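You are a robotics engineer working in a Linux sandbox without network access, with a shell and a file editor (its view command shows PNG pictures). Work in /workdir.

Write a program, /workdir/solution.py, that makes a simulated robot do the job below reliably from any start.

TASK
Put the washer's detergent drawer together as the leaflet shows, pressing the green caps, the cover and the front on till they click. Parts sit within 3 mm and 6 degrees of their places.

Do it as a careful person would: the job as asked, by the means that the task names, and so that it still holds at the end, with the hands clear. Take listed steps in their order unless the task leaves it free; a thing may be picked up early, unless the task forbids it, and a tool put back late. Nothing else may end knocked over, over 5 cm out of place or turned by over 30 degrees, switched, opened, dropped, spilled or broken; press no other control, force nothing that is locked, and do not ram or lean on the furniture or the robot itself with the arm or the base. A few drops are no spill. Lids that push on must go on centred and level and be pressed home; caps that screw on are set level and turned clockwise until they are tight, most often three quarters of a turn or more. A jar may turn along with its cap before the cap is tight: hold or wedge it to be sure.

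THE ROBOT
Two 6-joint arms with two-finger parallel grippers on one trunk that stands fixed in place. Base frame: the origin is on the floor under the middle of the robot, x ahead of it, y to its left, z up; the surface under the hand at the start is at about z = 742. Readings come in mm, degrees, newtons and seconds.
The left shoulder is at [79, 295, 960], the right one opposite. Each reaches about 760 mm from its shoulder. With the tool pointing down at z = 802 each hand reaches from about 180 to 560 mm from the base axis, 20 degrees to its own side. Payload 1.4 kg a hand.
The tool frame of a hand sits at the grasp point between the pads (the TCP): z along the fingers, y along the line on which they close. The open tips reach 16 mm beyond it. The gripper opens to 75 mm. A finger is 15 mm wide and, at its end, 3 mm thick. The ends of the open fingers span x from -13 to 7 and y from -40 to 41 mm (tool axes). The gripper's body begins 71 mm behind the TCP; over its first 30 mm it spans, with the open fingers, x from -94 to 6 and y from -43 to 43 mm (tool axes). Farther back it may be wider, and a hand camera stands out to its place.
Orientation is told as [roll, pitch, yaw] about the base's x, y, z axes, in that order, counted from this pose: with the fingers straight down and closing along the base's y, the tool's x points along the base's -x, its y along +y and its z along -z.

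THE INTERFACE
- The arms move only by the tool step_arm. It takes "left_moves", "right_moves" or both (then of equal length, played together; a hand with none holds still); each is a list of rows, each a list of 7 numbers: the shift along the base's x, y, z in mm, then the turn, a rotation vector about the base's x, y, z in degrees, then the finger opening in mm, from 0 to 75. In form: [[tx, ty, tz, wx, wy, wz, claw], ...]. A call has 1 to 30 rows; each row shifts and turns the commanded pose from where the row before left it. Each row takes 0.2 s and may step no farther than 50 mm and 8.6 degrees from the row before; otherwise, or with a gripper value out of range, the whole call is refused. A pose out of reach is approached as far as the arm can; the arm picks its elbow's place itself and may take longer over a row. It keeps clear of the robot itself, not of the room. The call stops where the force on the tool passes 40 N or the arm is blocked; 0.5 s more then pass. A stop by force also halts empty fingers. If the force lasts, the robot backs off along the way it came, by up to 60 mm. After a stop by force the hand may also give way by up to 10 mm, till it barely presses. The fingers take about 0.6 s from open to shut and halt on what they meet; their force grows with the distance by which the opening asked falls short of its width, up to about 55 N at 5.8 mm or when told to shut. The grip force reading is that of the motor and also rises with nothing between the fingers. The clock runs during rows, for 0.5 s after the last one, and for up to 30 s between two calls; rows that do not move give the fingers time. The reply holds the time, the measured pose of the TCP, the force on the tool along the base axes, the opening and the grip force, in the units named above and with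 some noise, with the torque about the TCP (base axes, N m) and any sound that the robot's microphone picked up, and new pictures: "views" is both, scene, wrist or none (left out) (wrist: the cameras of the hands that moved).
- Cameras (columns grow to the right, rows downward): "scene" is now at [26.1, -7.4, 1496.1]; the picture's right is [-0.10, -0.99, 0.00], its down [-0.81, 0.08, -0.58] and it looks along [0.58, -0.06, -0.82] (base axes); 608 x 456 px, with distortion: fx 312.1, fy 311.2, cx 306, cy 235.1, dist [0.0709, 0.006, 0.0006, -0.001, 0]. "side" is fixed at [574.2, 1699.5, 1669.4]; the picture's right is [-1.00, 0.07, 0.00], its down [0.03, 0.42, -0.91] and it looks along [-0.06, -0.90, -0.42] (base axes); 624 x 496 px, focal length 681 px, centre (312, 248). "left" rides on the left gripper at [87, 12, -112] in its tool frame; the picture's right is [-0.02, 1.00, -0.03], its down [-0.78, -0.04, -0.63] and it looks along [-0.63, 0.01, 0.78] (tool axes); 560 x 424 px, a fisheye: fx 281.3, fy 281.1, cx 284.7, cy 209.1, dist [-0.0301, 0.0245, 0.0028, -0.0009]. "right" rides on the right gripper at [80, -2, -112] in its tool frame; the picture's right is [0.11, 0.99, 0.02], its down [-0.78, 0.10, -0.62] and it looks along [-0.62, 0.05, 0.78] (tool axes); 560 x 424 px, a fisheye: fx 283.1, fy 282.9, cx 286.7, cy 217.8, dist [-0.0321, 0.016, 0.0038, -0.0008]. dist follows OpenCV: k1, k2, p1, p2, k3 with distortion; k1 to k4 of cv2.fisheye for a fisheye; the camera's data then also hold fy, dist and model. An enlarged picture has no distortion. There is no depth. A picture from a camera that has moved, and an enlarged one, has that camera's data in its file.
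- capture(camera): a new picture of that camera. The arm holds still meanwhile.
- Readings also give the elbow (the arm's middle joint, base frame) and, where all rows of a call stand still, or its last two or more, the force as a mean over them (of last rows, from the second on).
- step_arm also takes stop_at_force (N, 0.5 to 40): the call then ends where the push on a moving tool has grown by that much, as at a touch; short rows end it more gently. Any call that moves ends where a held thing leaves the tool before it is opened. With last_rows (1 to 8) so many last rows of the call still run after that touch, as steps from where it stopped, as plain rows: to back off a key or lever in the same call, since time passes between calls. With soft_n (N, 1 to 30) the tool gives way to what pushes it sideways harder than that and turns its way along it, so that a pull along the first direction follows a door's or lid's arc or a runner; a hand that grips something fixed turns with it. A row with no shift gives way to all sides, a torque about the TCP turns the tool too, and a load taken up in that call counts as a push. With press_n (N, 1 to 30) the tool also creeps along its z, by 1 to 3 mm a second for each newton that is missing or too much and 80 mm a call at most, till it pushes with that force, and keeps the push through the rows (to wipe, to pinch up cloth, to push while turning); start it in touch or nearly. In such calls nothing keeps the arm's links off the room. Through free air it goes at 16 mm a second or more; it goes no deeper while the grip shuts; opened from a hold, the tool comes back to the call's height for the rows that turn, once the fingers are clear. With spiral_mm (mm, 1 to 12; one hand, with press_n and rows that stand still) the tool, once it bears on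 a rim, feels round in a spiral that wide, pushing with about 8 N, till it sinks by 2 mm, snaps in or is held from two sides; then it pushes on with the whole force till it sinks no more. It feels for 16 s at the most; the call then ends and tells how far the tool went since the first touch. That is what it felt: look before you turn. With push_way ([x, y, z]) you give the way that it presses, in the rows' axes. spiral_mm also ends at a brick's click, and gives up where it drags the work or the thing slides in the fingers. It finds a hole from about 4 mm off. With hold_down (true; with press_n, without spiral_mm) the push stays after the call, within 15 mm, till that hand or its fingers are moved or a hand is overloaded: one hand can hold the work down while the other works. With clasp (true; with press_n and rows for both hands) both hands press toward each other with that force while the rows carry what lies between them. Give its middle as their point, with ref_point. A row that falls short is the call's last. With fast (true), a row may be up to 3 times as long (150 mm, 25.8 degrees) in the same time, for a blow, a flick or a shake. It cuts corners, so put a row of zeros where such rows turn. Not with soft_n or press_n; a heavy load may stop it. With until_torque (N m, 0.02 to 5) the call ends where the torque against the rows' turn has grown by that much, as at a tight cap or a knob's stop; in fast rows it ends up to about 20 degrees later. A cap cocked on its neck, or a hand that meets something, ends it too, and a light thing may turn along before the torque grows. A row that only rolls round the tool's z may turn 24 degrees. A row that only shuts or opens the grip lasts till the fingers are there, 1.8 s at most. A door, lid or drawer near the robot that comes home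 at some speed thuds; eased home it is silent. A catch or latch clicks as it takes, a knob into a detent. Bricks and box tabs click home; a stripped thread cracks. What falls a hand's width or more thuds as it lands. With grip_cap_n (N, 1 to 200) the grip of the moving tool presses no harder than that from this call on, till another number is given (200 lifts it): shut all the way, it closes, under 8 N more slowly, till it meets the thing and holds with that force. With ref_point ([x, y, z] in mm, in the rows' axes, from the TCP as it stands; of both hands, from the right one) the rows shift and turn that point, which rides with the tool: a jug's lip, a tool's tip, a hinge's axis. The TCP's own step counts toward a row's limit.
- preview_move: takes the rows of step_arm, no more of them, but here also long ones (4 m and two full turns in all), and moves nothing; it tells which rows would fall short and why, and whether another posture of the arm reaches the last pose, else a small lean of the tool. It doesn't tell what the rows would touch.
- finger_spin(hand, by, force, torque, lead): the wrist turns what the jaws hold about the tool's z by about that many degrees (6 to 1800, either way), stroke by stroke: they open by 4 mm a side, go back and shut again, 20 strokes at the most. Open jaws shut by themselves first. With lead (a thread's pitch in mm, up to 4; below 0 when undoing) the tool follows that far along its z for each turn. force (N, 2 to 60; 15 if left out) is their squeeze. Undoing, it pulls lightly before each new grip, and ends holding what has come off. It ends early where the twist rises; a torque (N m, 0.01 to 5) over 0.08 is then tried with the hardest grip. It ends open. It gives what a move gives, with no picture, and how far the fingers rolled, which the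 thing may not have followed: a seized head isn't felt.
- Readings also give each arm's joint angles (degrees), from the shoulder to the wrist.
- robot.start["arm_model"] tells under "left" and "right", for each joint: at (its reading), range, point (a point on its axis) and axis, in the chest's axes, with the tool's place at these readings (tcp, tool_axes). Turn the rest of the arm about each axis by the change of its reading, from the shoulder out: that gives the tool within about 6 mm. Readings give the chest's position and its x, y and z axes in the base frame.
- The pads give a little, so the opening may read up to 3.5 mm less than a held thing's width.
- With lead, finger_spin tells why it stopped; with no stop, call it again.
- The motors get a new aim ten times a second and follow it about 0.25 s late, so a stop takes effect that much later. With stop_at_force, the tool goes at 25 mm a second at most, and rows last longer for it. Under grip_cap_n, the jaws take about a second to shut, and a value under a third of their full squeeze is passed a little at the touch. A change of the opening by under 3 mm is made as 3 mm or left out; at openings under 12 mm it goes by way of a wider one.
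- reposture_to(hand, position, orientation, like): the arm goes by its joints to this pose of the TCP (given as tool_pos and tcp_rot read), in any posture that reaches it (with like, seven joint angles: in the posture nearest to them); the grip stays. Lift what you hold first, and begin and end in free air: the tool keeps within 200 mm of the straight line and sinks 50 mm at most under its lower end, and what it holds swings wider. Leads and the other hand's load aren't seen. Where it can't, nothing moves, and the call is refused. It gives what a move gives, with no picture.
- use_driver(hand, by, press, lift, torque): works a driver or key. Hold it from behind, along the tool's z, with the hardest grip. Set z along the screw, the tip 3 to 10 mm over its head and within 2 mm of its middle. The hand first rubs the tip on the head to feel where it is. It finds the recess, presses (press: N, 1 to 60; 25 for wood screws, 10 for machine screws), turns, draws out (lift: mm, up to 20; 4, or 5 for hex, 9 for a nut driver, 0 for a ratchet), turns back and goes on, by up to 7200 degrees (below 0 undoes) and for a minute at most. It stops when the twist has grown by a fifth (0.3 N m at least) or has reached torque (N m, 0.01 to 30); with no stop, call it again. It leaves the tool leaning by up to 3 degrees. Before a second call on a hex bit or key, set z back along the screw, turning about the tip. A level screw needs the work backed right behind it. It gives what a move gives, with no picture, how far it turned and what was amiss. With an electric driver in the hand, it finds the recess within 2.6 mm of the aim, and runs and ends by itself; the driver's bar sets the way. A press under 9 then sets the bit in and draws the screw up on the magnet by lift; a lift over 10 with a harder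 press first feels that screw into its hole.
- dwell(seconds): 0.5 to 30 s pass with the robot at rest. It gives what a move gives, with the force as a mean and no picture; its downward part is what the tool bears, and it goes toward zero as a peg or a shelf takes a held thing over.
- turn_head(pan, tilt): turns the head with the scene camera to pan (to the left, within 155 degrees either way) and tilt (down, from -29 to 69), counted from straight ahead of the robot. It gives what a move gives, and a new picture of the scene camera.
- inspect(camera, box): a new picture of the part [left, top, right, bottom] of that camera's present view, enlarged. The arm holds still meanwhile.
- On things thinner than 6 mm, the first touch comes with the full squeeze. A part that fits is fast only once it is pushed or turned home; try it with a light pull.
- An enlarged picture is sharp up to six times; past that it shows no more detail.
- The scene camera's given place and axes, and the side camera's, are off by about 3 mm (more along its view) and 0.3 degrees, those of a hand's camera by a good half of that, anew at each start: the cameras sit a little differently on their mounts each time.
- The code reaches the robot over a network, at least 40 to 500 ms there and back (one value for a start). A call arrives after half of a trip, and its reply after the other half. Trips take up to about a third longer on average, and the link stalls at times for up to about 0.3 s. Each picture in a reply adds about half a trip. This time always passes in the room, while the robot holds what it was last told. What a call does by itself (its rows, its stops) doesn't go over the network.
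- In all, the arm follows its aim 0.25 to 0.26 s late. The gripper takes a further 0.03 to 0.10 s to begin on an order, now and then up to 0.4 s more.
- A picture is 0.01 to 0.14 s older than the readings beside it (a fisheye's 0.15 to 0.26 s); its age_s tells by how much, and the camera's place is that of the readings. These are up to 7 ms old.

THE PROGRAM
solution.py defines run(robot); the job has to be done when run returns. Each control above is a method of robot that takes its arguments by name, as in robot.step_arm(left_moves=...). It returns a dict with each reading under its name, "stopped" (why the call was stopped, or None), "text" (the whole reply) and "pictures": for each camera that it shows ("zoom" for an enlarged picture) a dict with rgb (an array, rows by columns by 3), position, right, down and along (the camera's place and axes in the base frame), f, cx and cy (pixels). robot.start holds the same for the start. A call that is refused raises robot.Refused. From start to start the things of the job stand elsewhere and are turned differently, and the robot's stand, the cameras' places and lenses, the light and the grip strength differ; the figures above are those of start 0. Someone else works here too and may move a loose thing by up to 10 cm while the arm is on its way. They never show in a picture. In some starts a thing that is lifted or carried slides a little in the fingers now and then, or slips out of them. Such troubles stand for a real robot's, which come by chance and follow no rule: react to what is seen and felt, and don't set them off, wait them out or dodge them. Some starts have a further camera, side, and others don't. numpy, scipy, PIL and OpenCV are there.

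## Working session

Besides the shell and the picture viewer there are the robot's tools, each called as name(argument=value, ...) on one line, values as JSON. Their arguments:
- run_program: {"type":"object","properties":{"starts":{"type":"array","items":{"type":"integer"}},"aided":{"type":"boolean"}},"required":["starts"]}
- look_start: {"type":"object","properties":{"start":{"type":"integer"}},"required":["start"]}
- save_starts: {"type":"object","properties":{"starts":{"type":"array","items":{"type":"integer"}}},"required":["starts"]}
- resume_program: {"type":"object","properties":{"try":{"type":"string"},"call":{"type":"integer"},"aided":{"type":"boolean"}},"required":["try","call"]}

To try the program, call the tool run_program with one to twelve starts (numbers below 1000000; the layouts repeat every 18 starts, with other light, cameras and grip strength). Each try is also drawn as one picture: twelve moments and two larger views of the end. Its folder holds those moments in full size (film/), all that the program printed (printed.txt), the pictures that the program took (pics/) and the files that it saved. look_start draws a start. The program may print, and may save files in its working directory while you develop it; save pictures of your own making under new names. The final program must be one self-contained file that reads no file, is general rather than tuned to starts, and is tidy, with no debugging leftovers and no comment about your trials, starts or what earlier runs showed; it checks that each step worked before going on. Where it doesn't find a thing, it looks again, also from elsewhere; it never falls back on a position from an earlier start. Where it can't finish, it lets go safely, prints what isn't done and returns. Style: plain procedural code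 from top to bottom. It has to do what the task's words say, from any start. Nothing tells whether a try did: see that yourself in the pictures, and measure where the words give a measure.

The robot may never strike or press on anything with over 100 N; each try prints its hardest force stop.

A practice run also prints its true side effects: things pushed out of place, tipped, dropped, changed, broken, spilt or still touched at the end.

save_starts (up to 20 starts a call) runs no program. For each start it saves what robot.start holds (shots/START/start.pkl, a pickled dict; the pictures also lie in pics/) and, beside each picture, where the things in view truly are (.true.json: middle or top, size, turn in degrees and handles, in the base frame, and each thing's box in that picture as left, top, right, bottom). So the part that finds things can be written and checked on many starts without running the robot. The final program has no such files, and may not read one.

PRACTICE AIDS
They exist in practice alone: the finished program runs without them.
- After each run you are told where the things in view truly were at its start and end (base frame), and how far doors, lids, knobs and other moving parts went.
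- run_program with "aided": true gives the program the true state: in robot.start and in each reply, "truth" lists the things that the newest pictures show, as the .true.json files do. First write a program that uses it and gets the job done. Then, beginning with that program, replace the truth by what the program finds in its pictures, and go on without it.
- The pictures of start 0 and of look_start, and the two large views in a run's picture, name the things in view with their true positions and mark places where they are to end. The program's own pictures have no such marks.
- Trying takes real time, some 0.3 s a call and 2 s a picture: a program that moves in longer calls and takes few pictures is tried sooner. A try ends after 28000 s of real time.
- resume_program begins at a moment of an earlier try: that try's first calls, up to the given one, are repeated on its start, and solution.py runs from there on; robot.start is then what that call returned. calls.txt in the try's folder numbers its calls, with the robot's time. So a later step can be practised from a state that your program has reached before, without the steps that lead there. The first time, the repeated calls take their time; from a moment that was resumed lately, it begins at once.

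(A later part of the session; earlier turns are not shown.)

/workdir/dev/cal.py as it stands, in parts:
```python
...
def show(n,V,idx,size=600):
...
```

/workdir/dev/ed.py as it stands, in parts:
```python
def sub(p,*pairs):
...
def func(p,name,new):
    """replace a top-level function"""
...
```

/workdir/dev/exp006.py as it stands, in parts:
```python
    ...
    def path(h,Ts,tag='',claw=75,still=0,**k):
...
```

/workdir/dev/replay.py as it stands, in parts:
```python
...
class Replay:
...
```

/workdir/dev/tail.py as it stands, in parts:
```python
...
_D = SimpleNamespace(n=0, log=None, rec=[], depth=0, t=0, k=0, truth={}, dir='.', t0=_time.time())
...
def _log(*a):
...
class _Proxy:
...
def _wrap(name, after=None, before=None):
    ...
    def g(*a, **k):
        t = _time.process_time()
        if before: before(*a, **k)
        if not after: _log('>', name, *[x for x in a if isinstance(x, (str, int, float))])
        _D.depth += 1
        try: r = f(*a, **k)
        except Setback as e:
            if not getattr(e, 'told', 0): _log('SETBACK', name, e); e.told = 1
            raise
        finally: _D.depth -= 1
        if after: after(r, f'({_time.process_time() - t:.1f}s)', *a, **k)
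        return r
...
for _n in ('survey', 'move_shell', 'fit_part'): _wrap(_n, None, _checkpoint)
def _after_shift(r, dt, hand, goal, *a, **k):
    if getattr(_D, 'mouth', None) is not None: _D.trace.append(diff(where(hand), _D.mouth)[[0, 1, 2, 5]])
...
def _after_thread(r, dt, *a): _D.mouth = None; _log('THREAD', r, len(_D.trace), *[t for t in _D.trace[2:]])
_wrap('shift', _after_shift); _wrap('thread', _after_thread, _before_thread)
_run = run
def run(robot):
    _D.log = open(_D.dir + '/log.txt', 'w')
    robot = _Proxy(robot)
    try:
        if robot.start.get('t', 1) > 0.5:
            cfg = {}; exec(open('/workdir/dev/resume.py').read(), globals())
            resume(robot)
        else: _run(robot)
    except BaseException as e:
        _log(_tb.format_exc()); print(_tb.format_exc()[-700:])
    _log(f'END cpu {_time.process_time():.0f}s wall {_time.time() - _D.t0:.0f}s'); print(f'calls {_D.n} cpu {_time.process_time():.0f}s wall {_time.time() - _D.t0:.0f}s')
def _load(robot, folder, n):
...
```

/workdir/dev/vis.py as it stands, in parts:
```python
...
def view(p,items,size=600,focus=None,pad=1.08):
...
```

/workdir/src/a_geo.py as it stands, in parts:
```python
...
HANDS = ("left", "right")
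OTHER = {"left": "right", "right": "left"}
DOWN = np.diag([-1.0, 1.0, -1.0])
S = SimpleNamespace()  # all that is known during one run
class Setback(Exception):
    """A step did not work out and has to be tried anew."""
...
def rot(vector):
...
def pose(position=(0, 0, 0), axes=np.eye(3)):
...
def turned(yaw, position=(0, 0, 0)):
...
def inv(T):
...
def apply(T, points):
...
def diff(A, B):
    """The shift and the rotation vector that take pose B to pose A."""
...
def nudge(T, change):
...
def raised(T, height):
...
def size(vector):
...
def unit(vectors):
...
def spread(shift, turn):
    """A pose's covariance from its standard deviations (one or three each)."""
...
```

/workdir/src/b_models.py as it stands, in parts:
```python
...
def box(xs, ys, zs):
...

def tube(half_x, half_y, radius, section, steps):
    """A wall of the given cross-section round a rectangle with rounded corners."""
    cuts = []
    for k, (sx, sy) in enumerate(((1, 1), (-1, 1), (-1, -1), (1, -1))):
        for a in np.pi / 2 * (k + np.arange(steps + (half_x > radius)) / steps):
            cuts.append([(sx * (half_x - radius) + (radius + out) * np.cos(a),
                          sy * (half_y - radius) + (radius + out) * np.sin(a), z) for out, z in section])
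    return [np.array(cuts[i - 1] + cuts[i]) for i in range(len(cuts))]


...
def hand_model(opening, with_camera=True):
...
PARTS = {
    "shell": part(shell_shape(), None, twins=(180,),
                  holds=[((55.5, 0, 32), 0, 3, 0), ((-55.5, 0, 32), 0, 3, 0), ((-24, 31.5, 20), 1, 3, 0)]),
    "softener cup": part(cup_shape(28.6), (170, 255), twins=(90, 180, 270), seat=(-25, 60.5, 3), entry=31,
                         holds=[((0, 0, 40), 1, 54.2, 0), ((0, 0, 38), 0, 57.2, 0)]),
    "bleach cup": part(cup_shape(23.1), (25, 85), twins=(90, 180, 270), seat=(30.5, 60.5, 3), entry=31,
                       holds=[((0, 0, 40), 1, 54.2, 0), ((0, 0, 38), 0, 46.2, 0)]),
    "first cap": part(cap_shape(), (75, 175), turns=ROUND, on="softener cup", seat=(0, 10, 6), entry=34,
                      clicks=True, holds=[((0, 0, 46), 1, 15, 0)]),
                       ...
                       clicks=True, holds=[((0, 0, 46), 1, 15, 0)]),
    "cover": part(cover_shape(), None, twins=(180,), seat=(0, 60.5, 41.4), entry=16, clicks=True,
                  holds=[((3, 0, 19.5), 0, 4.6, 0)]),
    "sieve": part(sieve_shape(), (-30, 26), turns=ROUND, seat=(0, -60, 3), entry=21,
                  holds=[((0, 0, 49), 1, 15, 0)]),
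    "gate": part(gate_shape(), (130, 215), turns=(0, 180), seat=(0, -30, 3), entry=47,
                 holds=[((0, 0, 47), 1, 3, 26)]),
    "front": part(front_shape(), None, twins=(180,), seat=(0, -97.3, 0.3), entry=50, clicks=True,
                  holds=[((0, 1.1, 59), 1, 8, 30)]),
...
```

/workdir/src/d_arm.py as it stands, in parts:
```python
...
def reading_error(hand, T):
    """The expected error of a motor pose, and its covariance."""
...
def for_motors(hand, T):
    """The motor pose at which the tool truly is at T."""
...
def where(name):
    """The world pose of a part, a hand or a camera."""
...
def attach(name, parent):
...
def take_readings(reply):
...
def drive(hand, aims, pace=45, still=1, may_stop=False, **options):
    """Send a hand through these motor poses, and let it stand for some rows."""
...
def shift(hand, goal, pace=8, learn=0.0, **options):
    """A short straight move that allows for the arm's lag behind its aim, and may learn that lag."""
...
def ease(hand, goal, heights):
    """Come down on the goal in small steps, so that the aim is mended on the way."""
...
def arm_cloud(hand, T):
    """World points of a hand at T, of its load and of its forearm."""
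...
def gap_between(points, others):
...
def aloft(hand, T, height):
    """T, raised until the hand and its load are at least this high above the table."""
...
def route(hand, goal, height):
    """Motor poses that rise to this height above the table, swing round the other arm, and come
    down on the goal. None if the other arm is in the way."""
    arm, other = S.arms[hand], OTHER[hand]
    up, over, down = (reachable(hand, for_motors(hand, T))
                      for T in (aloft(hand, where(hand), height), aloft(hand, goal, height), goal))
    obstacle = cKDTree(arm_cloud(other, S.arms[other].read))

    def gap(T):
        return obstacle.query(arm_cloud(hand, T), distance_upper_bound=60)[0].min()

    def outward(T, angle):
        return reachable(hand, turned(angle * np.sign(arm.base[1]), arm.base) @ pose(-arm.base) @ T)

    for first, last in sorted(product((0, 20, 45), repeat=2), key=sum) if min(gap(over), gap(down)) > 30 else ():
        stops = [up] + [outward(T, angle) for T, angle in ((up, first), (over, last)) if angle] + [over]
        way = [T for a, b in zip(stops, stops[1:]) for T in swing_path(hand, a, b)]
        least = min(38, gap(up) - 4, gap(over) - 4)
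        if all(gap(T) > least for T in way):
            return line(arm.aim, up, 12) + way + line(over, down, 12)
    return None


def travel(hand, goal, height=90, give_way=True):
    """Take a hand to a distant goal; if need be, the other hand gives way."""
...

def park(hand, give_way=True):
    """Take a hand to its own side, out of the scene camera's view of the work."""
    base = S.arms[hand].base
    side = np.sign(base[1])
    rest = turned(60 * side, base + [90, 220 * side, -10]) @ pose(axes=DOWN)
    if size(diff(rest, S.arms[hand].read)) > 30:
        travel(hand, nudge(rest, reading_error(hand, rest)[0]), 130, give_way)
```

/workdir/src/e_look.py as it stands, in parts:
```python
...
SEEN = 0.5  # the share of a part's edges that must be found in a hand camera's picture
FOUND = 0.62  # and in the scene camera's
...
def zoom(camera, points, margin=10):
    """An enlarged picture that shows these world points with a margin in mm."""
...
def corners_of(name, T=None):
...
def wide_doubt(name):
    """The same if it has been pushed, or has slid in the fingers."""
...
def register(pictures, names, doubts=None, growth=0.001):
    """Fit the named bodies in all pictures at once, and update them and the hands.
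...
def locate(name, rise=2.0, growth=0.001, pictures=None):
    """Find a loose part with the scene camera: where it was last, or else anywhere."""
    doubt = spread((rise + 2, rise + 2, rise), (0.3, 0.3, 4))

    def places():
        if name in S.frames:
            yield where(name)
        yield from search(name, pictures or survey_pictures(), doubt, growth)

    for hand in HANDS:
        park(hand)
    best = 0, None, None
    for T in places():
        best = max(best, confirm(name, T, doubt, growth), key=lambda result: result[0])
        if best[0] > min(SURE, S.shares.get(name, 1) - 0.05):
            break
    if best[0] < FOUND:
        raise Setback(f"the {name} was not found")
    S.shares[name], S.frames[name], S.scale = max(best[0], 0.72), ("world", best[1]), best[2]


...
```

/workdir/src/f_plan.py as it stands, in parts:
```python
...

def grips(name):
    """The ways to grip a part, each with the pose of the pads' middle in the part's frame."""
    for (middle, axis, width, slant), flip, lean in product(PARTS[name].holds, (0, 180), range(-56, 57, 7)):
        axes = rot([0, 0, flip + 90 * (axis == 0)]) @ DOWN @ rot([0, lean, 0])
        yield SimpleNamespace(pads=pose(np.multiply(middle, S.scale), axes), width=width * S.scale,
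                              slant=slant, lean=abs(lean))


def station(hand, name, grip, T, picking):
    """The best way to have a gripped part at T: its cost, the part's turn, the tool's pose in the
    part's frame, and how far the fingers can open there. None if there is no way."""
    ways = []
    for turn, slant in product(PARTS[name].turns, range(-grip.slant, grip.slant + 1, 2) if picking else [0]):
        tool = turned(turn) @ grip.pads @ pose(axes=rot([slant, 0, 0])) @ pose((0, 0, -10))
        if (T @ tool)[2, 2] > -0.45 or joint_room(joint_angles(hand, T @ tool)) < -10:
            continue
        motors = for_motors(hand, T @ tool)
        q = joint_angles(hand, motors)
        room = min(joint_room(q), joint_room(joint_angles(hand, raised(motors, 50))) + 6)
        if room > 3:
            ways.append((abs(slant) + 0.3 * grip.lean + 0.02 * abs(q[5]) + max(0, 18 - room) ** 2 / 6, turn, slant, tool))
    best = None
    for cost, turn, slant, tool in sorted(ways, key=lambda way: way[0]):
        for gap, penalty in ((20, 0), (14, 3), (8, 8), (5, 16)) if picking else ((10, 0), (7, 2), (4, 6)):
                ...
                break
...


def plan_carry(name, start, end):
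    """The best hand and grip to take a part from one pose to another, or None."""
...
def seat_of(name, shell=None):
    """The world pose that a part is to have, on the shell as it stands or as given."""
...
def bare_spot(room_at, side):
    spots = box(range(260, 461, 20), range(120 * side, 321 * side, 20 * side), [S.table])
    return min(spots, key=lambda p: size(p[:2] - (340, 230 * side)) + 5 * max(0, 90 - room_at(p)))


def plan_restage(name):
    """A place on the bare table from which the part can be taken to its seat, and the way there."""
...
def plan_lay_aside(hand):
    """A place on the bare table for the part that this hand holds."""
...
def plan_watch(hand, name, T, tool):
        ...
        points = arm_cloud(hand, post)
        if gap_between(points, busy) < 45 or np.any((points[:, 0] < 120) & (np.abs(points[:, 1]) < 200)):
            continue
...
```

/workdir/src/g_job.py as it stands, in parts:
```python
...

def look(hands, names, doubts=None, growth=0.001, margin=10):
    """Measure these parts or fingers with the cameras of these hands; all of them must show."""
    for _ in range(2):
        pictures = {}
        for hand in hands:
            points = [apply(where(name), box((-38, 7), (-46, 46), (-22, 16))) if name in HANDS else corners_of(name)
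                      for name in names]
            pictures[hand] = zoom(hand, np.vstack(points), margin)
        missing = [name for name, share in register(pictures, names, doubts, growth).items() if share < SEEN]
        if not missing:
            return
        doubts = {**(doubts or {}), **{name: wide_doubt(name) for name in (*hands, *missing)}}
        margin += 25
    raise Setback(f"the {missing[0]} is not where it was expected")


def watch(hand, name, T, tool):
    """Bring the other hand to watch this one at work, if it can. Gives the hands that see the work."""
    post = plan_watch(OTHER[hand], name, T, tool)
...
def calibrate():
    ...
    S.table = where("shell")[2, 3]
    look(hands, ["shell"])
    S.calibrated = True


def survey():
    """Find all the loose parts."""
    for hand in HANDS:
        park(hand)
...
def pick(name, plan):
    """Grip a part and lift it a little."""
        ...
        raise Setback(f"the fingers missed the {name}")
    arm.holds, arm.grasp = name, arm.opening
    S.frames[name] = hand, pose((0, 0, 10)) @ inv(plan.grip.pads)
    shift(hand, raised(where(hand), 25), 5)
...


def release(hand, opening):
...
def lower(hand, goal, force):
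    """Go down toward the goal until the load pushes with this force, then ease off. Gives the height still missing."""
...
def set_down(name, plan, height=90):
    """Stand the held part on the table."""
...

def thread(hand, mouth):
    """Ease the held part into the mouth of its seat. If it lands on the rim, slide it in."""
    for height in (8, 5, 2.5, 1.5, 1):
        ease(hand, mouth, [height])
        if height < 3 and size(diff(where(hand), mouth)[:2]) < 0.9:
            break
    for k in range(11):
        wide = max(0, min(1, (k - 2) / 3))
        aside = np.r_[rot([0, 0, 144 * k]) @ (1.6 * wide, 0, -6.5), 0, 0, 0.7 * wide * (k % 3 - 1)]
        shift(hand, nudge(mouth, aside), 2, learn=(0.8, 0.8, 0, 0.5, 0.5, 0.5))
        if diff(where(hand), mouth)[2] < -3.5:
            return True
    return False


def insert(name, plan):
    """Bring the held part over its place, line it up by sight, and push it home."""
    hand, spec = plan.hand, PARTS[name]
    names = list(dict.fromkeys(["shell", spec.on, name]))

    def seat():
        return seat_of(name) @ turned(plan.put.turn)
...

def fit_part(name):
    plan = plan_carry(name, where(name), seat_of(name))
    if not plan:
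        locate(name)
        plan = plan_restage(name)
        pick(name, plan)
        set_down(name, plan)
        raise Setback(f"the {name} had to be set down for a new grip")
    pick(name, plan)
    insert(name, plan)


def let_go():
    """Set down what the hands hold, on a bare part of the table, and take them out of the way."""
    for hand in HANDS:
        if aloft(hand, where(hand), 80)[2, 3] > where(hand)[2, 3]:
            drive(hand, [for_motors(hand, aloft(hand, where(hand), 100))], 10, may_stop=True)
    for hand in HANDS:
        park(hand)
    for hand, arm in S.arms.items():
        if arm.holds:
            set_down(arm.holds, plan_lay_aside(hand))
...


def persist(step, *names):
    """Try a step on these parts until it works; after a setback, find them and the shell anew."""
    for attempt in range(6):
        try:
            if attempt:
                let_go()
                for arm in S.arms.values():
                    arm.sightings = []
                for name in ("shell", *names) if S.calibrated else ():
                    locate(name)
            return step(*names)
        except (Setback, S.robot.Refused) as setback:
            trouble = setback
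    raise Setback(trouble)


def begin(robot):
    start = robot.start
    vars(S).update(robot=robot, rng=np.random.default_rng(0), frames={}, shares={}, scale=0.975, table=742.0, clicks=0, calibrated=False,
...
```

View /workdir/runs/018_start39/film.png

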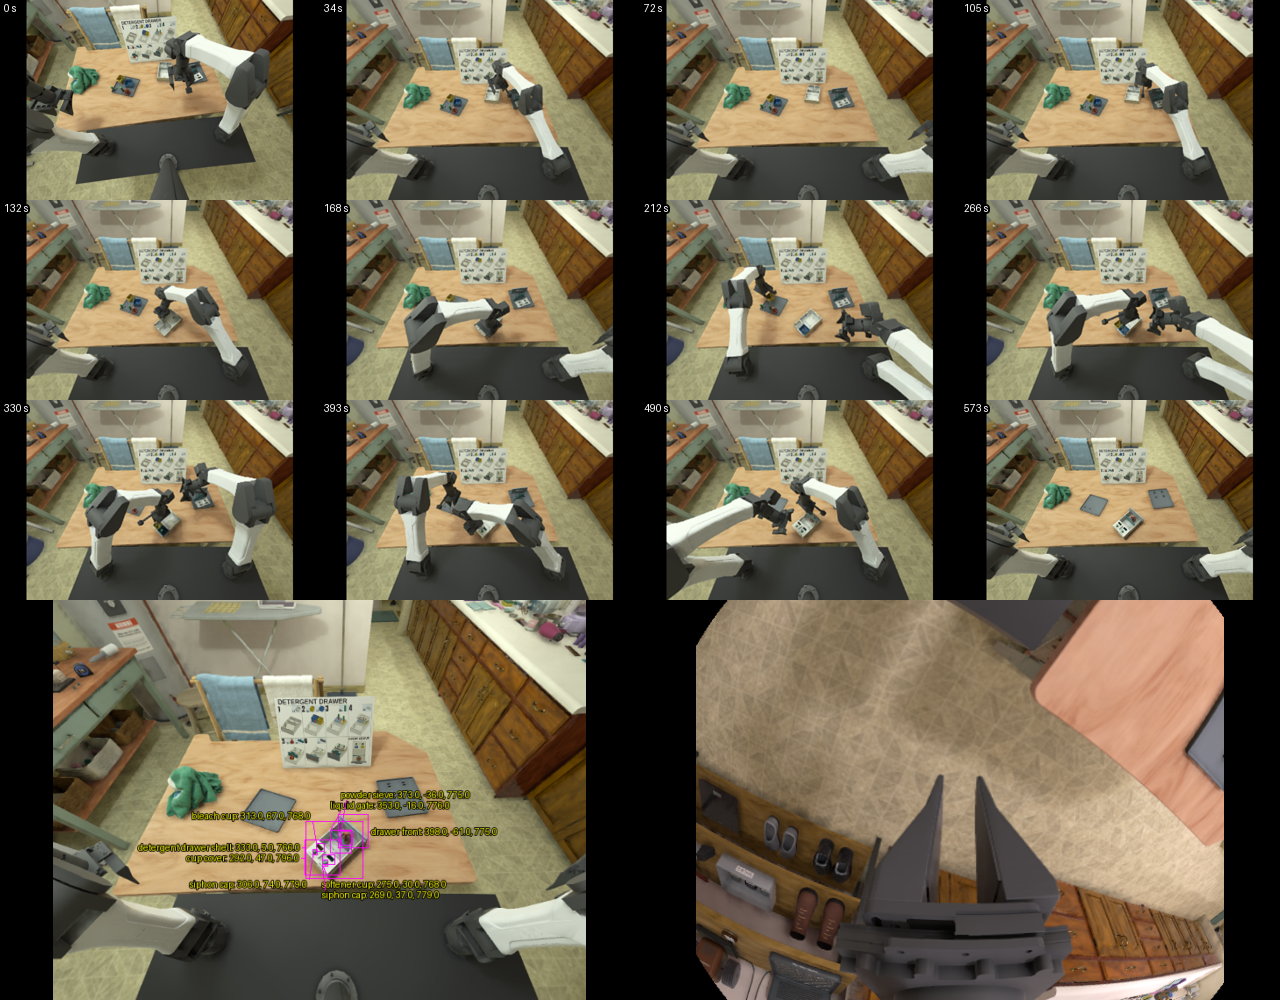

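```bash
cd /workdir; cp -r src /workdir/src_018; cat > /tmp/e.py <<'E'
import sys; sys.path.insert(0,'/workdir/dev')
from ed import *
sub('b_models.py' if 'def tube' in open('/workdir/src/b_models.py').read() else 'a_geo.py',
"    return [np.array(cuts[i - 1] + cuts[i]) for i in range(len(cuts))]",
"""    # Each piece reaches a hair into the next, so that their joint is one of its own edges.
    return [np.vstack([a, b, b + 0.1 * unit(c - b)]) for a, b, c in zip(*(np.roll(cuts, -k, 0) for k in range(3)))]""")
sub('b_models.py',
"seat=(-25, 60.5, 3), entry=31","seat=(-25, 60.5, 3.7), entry=30",
"seat=(30.5, 60.5, 3), entry=31","seat=(30.5, 60.5, 3.7), entry=30",
"seat=(0, 10, 6), entry=34","seat=(0, 10, 7.2), entry=33",
"seat=(0, 60.5, 41.4), entry=16","seat=(0, 60.5, 42.9), entry=15",
"seat=(0, -60, 3), entry=21","seat=(0, -60, 4.2), entry=20",
"seat=(0, -30, 3), entry=47","seat=(0, -30, 4.1), entry=45",
"seat=(0, -97.3, 0.3), entry=50","seat=(0, -97.1, 1.1), entry=49.2")
sub('d_arm.py',
"distance_upper_bound=60","distance_upper_bound=90",
"if min(gap(over), gap(down)) > 30 else ()","if min(gap(over), gap(down)) > 64 else ()",
"least = min(38, gap(up) - 4, gap(over) - 4)","least = min(70, gap(up) - 3, gap(over) - 3)")
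func('d_arm.py','park','''
def park(hand, give_way=True):
    """Take a hand to its own side, out of the scene camera's view. A load stays over the table."""
    arm = S.arms[hand]
    side = np.sign(arm.base[1])
    rest = (pose(arm.base + [260, 0, -90]) if arm.holds else turned(60 * side, arm.base + [90, 220 * side, -10])) @ pose(axes=DOWN)
    if size(diff(rest, arm.read)) > 30:
        travel(hand, aloft(hand, nudge(rest, reading_error(hand, rest)[0]), 90), 90 if arm.holds else 130, give_way)


def park_both():
    """Park the hands, the higher one first. Arms that hinder each other back apart."""
    for hand in sorted(HANDS, key=lambda hand: -where(hand)[2, 3]) * 3:
        try:
            park(hand, False)
        except Setback:
            mine, theirs = (arm_cloud(each, S.arms[each].read) for each in (hand, OTHER[hand]))
            gaps, nearest = cKDTree(theirs).query(mine)
            away = unit(np.sum((mine - theirs[nearest]) / gaps[:, None] ** 6, 0))
            drive(hand, [aloft(hand, pose(40 * away) @ S.arms[hand].aim, 90)], 10, may_stop=True)
''')
sub('e_look.py','''    for hand in HANDS:
        park(hand)
''','''    park_both()
''')
sub('f_plan.py',"if gap_between(points, busy) < 45 or np.any((points[:, 0] < 120) & (np.abs(points[:, 1]) < 200)):",
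"if gap_between(points, busy) < 76 or not clear_of_trunk(points):",
"        if room > 3:\n            ways","        if room > 3 and clear_of_trunk(apply(motors, hand_model(75).cloud)):\n            ways",
"def grips(name):",'''def clear_of_trunk(points):
    return np.hypot(points[:, 0], points[:, 1]).min() > 130


def grips(name):''',
"spots = box(range(260, 461, 20), range(120 * side, 321 * side, 20 * side), [S.table])","spots = box(range(260, 461, 20), side * np.arange(120, 321, 20), [S.table])")
func('g_job.py','look','''
def look(hands, names, doubts=None, growth=0.001, margin=10):
    """Measure these parts or fingers with the cameras of these hands; all of them must show."""
    for least in (SEEN, FOUND):
        pictures = {}
        for hand in hands:
            points = [apply(where(name), box((-38, 7), (-46, 46), (-22, 16))) if name in HANDS else corners_of(name)
                      for name in names]
            pictures[hand] = zoom(hand, np.vstack(points), margin)
        missing = [name for name, share in register(pictures, names, doubts, growth).items() if share < least]
        if any(size(diff(where(hand), S.arms[hand].read)[:3]) > 26 for hand in hands):
            raise Setback(f"the {names[0]} has been moved")
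        if not missing:
            return
        doubts = {**(doubts or {}), **{name: wide_doubt(name) for name in (*hands, *missing)}}
        margin += 25
    raise Setback(f"the {missing[0]} is not where it was expected")
''')
sub('g_job.py','''    look(hands, ["shell"])
    S.calibrated = True
''','''    look(hands, ["shell"])
    seen = where("shell")
    locate("shell")
    if size(diff(where("shell"), seen)) > 7:
        raise Setback("the shell has been moved")
    S.calibrated = True
''','''    for hand in HANDS:
        park(hand)
    pictures = survey''','''    park_both()
    pictures = survey''')
func('g_job.py','thread','''
def thread(hand, mouth):
    """Ease the held part into the mouth of its seat. If it lands on the rim, circle till it sinks in."""
    arm = S.arms[hand]
    for height in (8, 5, 2.5, 1.5, 1):
        ease(hand, mouth, [height])
        if height < 3 and size(diff(where(hand), mouth)[:2]) < 0.9:
            break
    inside = for_motors(hand, raised(mouth, -6.5))
    for radius in (0, 1.5, 2.5, 3.5, 4.5):
        drift = 0
        for start in (0, 180):
            arc = [np.r_[rot([0, 0, a]) @ (radius, 0, 0), 0, 0, radius / 4 * np.sin(np.radians(2 * a))]
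                   for a in range(start, start + 181, 30)]
            drive(hand, [nudge(inside, arm.lag + step) for step in arc], 2)
            if diff(where(hand), mouth)[2] < -3.5:
                return True
            drift = drift + diff(arm.read, inside) * [0.4, 0.4, 0, 0.3, 0.3, 0.3]
        arm.lag = arm.lag - drift
    return False
''')
func('g_job.py','insert','''
def off_seat(name):
    """How far a part is shifted and turned from its place."""
    return min((diff(where(name) @ turned(turn), seat_of(name)) for turn in PARTS[name].turns), key=size)


def insert(hand):
    """Bring the held part over its place, line it up by sight, and push it home."""
    arm = S.arms[hand]
    name, spec = arm.holds, PARTS[arm.holds]
    names = list(dict.fromkeys(["shell", spec.on, name]))

    def seat():
        return seat_of(name) @ turned(arm.put.turn)

    def goal():
        return seat() @ inv(S.frames[name][1])

    entry = spec.entry * S.scale
    travel(hand, aloft(hand, goal(), 80))
    hands = watch(hand, name, raised(seat(), entry), goal())
    look(hands, names, margin=20)
    for _ in range(3):
        ease(hand, goal(), [entry + 13])
        look(hands, names)
        if thread(hand, raised(goal(), entry)):
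            shift(hand, raised(goal(), entry - 8), 3)
            look(hands, names)
            if size(off_seat(name)[:2]) < 2.5:
                break
        shift(hand, raised(where(hand), 20), 5)
        arm.lag = np.zeros(6)
    else:
        raise Setback(f"the {name} does not go in")
    clicks = S.clicks
    for force in (14, 22, 30, 37):
        left = lower(hand, goal(), force)
        if S.clicks > clicks if spec.clicks else left < 3.5:
            break
    release(hand, arm.put.opening)
    look(hands, names, {name: spread((1, 1, 4), 1)})
    off = off_seat(name)
    if size(off[:3]) > 3 or size(off[3:5]) > 6 or spec.clicks and S.clicks == clicks and off[2] > 1.3:
        raise Setback(f"the {name} is not home")
    attach(name, spec.on)
''')
func('g_job.py','fit_part','''
def fit_part(name):
    if S.frames[name][0] not in HANDS:
        plan = plan_carry(name, where(name), seat_of(name))
        if not plan:
            locate(name)
            plan = plan_restage(name)
            pick(name, plan)
            set_down(name, plan)
            raise Setback(f"the {name} had to be set down for a new grip")
        pick(name, plan)
    insert(S.frames[name][0])
''')
func('g_job.py','let_go','''
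def let_go():
    """Set down what the hands hold, on a bare part of the table, and take them out of the way."""
    park_both()
    for hand, arm in S.arms.items():
        if arm.holds:
            set_down(arm.holds, plan_lay_aside(hand))
            park(hand)
''')
func('g_job.py','persist','''
def persist(step, *names):
    """Try a step on these parts until it works; after a setback, find them and the shell anew."""
    for attempt in range(7):
        try:
            if attempt:
                if attempt % 3 == 0 or not names:
                    let_go()
                for arm in S.arms.values():
                    arm.sightings = []
                for name in ("shell", *names) if S.calibrated else ():
                    if S.frames[name][0] not in HANDS:
                        locate(name)
            return step(*names)
        except (Setback, S.robot.Refused) as setback:
            trouble = setback
    raise Setback(trouble)
''')
sub('g_job.py',"    arm.holds, arm.grasp = name, arm.opening\n","    arm.holds, arm.grasp, arm.put = name, arm.opening, plan.put\n")
sub('/workdir/dev/tail.py',"def _after_shift(r, dt, hand, goal, *a, **k):","def _after_shift(r, dt, hand, *a, **k):","_wrap('shift', _after_shift)","_wrap('drive', _after_shift)",
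"        if not after: _log('>', name, *[x for x in a if isinstance(x, (str, int, float))])","        if not after: _log('>', name, *[S.arms[x].holds if name == 'insert' else x for x in a if isinstance(x, (str, int, float))])")
E
python3 /tmp/e.py && ./mk.sh && cat > dev/t_cup.py <<'E'
from replay import *
import time
for n in ('softener cup','bleach cup','sieve'): m=PARTS[n].model; print(n,len(m.planes),len(m.edges),m.edges[:,12].sum())
r=Replay('018_start35',113); rb=X._Proxy(r); X._load(rb,'018_start35',113)
for a in S.arms.values(): a.put=None
X.plan_watch=lambda *a: where('right')
try: fit_part('bleach cup')
except Done as e: print(e)
E
cd dev; python3 t_cup.py | grep -v '  \. ' | cut -c1-200
```

```text
1531 solution.py
softener cup 272 1708 1588.1139157603584
bleach cup 272 1624 1504.1139157603584
sieve 372 1552 1456.5389885657514
[113     0s] > fit_part bleach cup
[113     0s]  PLAN left cost 45 lean 28 w 53 pick 10/73 put 18/63 end [329.5  63.2 759.6  -0.2  -0.2  44.6]
[113     0s]  > pick bleach cup
[116   254s]   REG ['left'] {'bleach cup': 0.86} scale 0.9739 o116_bleachcup.jpg (0.3s)
[116   254s]         left moved [-1.9  0.9 -2.9  0.1  0.1 -0.3] err [-5.1  0.9  7.8 -0.6  0.1 -1.3]
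[116   254s]         bleach cup [618.2 144.9 759.6  -0.4  -0.1   4.4] moved [ 0.2 -0.2  0.0  0.0  0.1  0.5]
[118   256s]   REG ['left'] {'bleach cup': 0.88} scale 0.9739 o118_bleachcup.jpg (0.2s)
[118   256s]         left moved [ 0.2 -0.2 -0.4 -0.2  0.2 -0.0] err [-4.7  0.6  7.5 -0.9  0.3 -1.3]
[118   256s]         bleach cup [617.9 144.9 759.6  -0.3  -0.2   4.5] moved [-0.3  0.1  0.0  0.1 -0.1  0.1]
[125   265s]   SETBACK pick the fingers missed the bleach cupTraceback (most recent call last):
  File "/workdir/dev/t_cup.py", line 7, in <module>
    try: fit_part('bleach cup')
         ~~~~~~~~^^^^^^^^^^^^^^
  File "/workdir/solution.py", line 1475, in g
    try: r = f(*a, **k)
             ~^^^^^^^^^
  File "/workdir/solution.py", line 1370, in fit_part
    pick(name, plan)
    ~~~~^^^^^^^^^^^^
  File "/workdir/solution.py", line 1475, in g
    try: r = f(*a, **k)
             ~^^^^^^^^^
  File "/workdir/solution.py", line 1255, in pick
    raise Setback(f"the fingers missed the {name}")
solution.Setback: the fingers missed the bleach cup
```

```bash
cd /workdir/dev; cat > t_cup.py <<'E'
from replay import *
r=Replay('018_start35',113); rb=X._Proxy(r); X._load(rb,'018_start35',113)
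name='bleach cup'; plan=plan_carry(name,where(name),seat_of(name))
S.frames[name]='left',pose((0,0,10))@inv(plan.grip.pads)
def at(i): r.i=i; X._D.n=i; take_readings(r.R[i][2])
at(126); look(['left'],[name])
for i in (129,132,149,166): at(i); look(['right','left'],['shell',name])
E
python3 t_cup.py | grep 'REG\|SEAT' | cut -c1-200
```

```text
[127     0s] REG ['left'] {'bleach cup': 0.85} scale 0.9739 o127_bleachcup.jpg (0.4s)
[131     0s] REG ['right', 'left'] {'shell': 0.84, 'bleach cup': 0.89} scale 0.9739 o131_bleachcup.jpg (1.6s)
[131     0s]       bleach cup [330.4  63.1 835.9   0.8   0.7  45.9] moved [ 0.0  0.4 -0.3 -0.2  0.5 -1.0] VS SEAT [ 0.7 -1.1 76.5  1.1  0.9  1.3]
[134     0s] REG ['right', 'left'] {'shell': 0.86, 'bleach cup': 0.89} scale 0.9739 o134_bleachcup.jpg (1.1s)
[134     0s]       bleach cup [329.9  63.6 802.0   0.3  -0.4  46.4] moved [-0.5  0.3  0.6 -0.5 -0.3 -0.4] VS SEAT [ 0.7 -0.0 42.5  0.5 -0.1  1.8]
[151     0s] REG ['right', 'left'] {'shell': 0.86, 'bleach cup': 0.92} scale 0.9739 o151_bleachcup.jpg (1.1s)
[151     0s]       bleach cup [330.0  61.0 798.6   0.5  -0.2  46.5] moved [ 0.5 -0.3 -0.2  0.3  0.4 -0.2] VS SEAT [-1.2 -2.1 39.1  0.8 -0.0  1.9]
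[168     0s] REG ['right', 'left'] {'shell': 0.87, 'bleach cup': 0.92} scale 0.9739 o168_bleachcup.jpg (1.3s)
[168     0s]       bleach cup [328.8  62.0 796.6   0.3  -0.2  45.4] moved [ 0.5 -0.6 -0.7  0.6  0.1  0.5] VS SEAT [-1.4 -0.5 37.1  0.5  0.0  0.8]
```

```bash
cd /workdir; python3 -c "
import cv2,numpy as np
im=cv2.imread('/tmp/o/o151_bleachcup.jpg'); a=im[420:700,250:530]; b=im[440:720,1330:1610]
cv2.imwrite('/tmp/c.png',cv2.resize(np.hstack([a,b]),None,fx=2,fy=2))"
```

```text
(no output)
```

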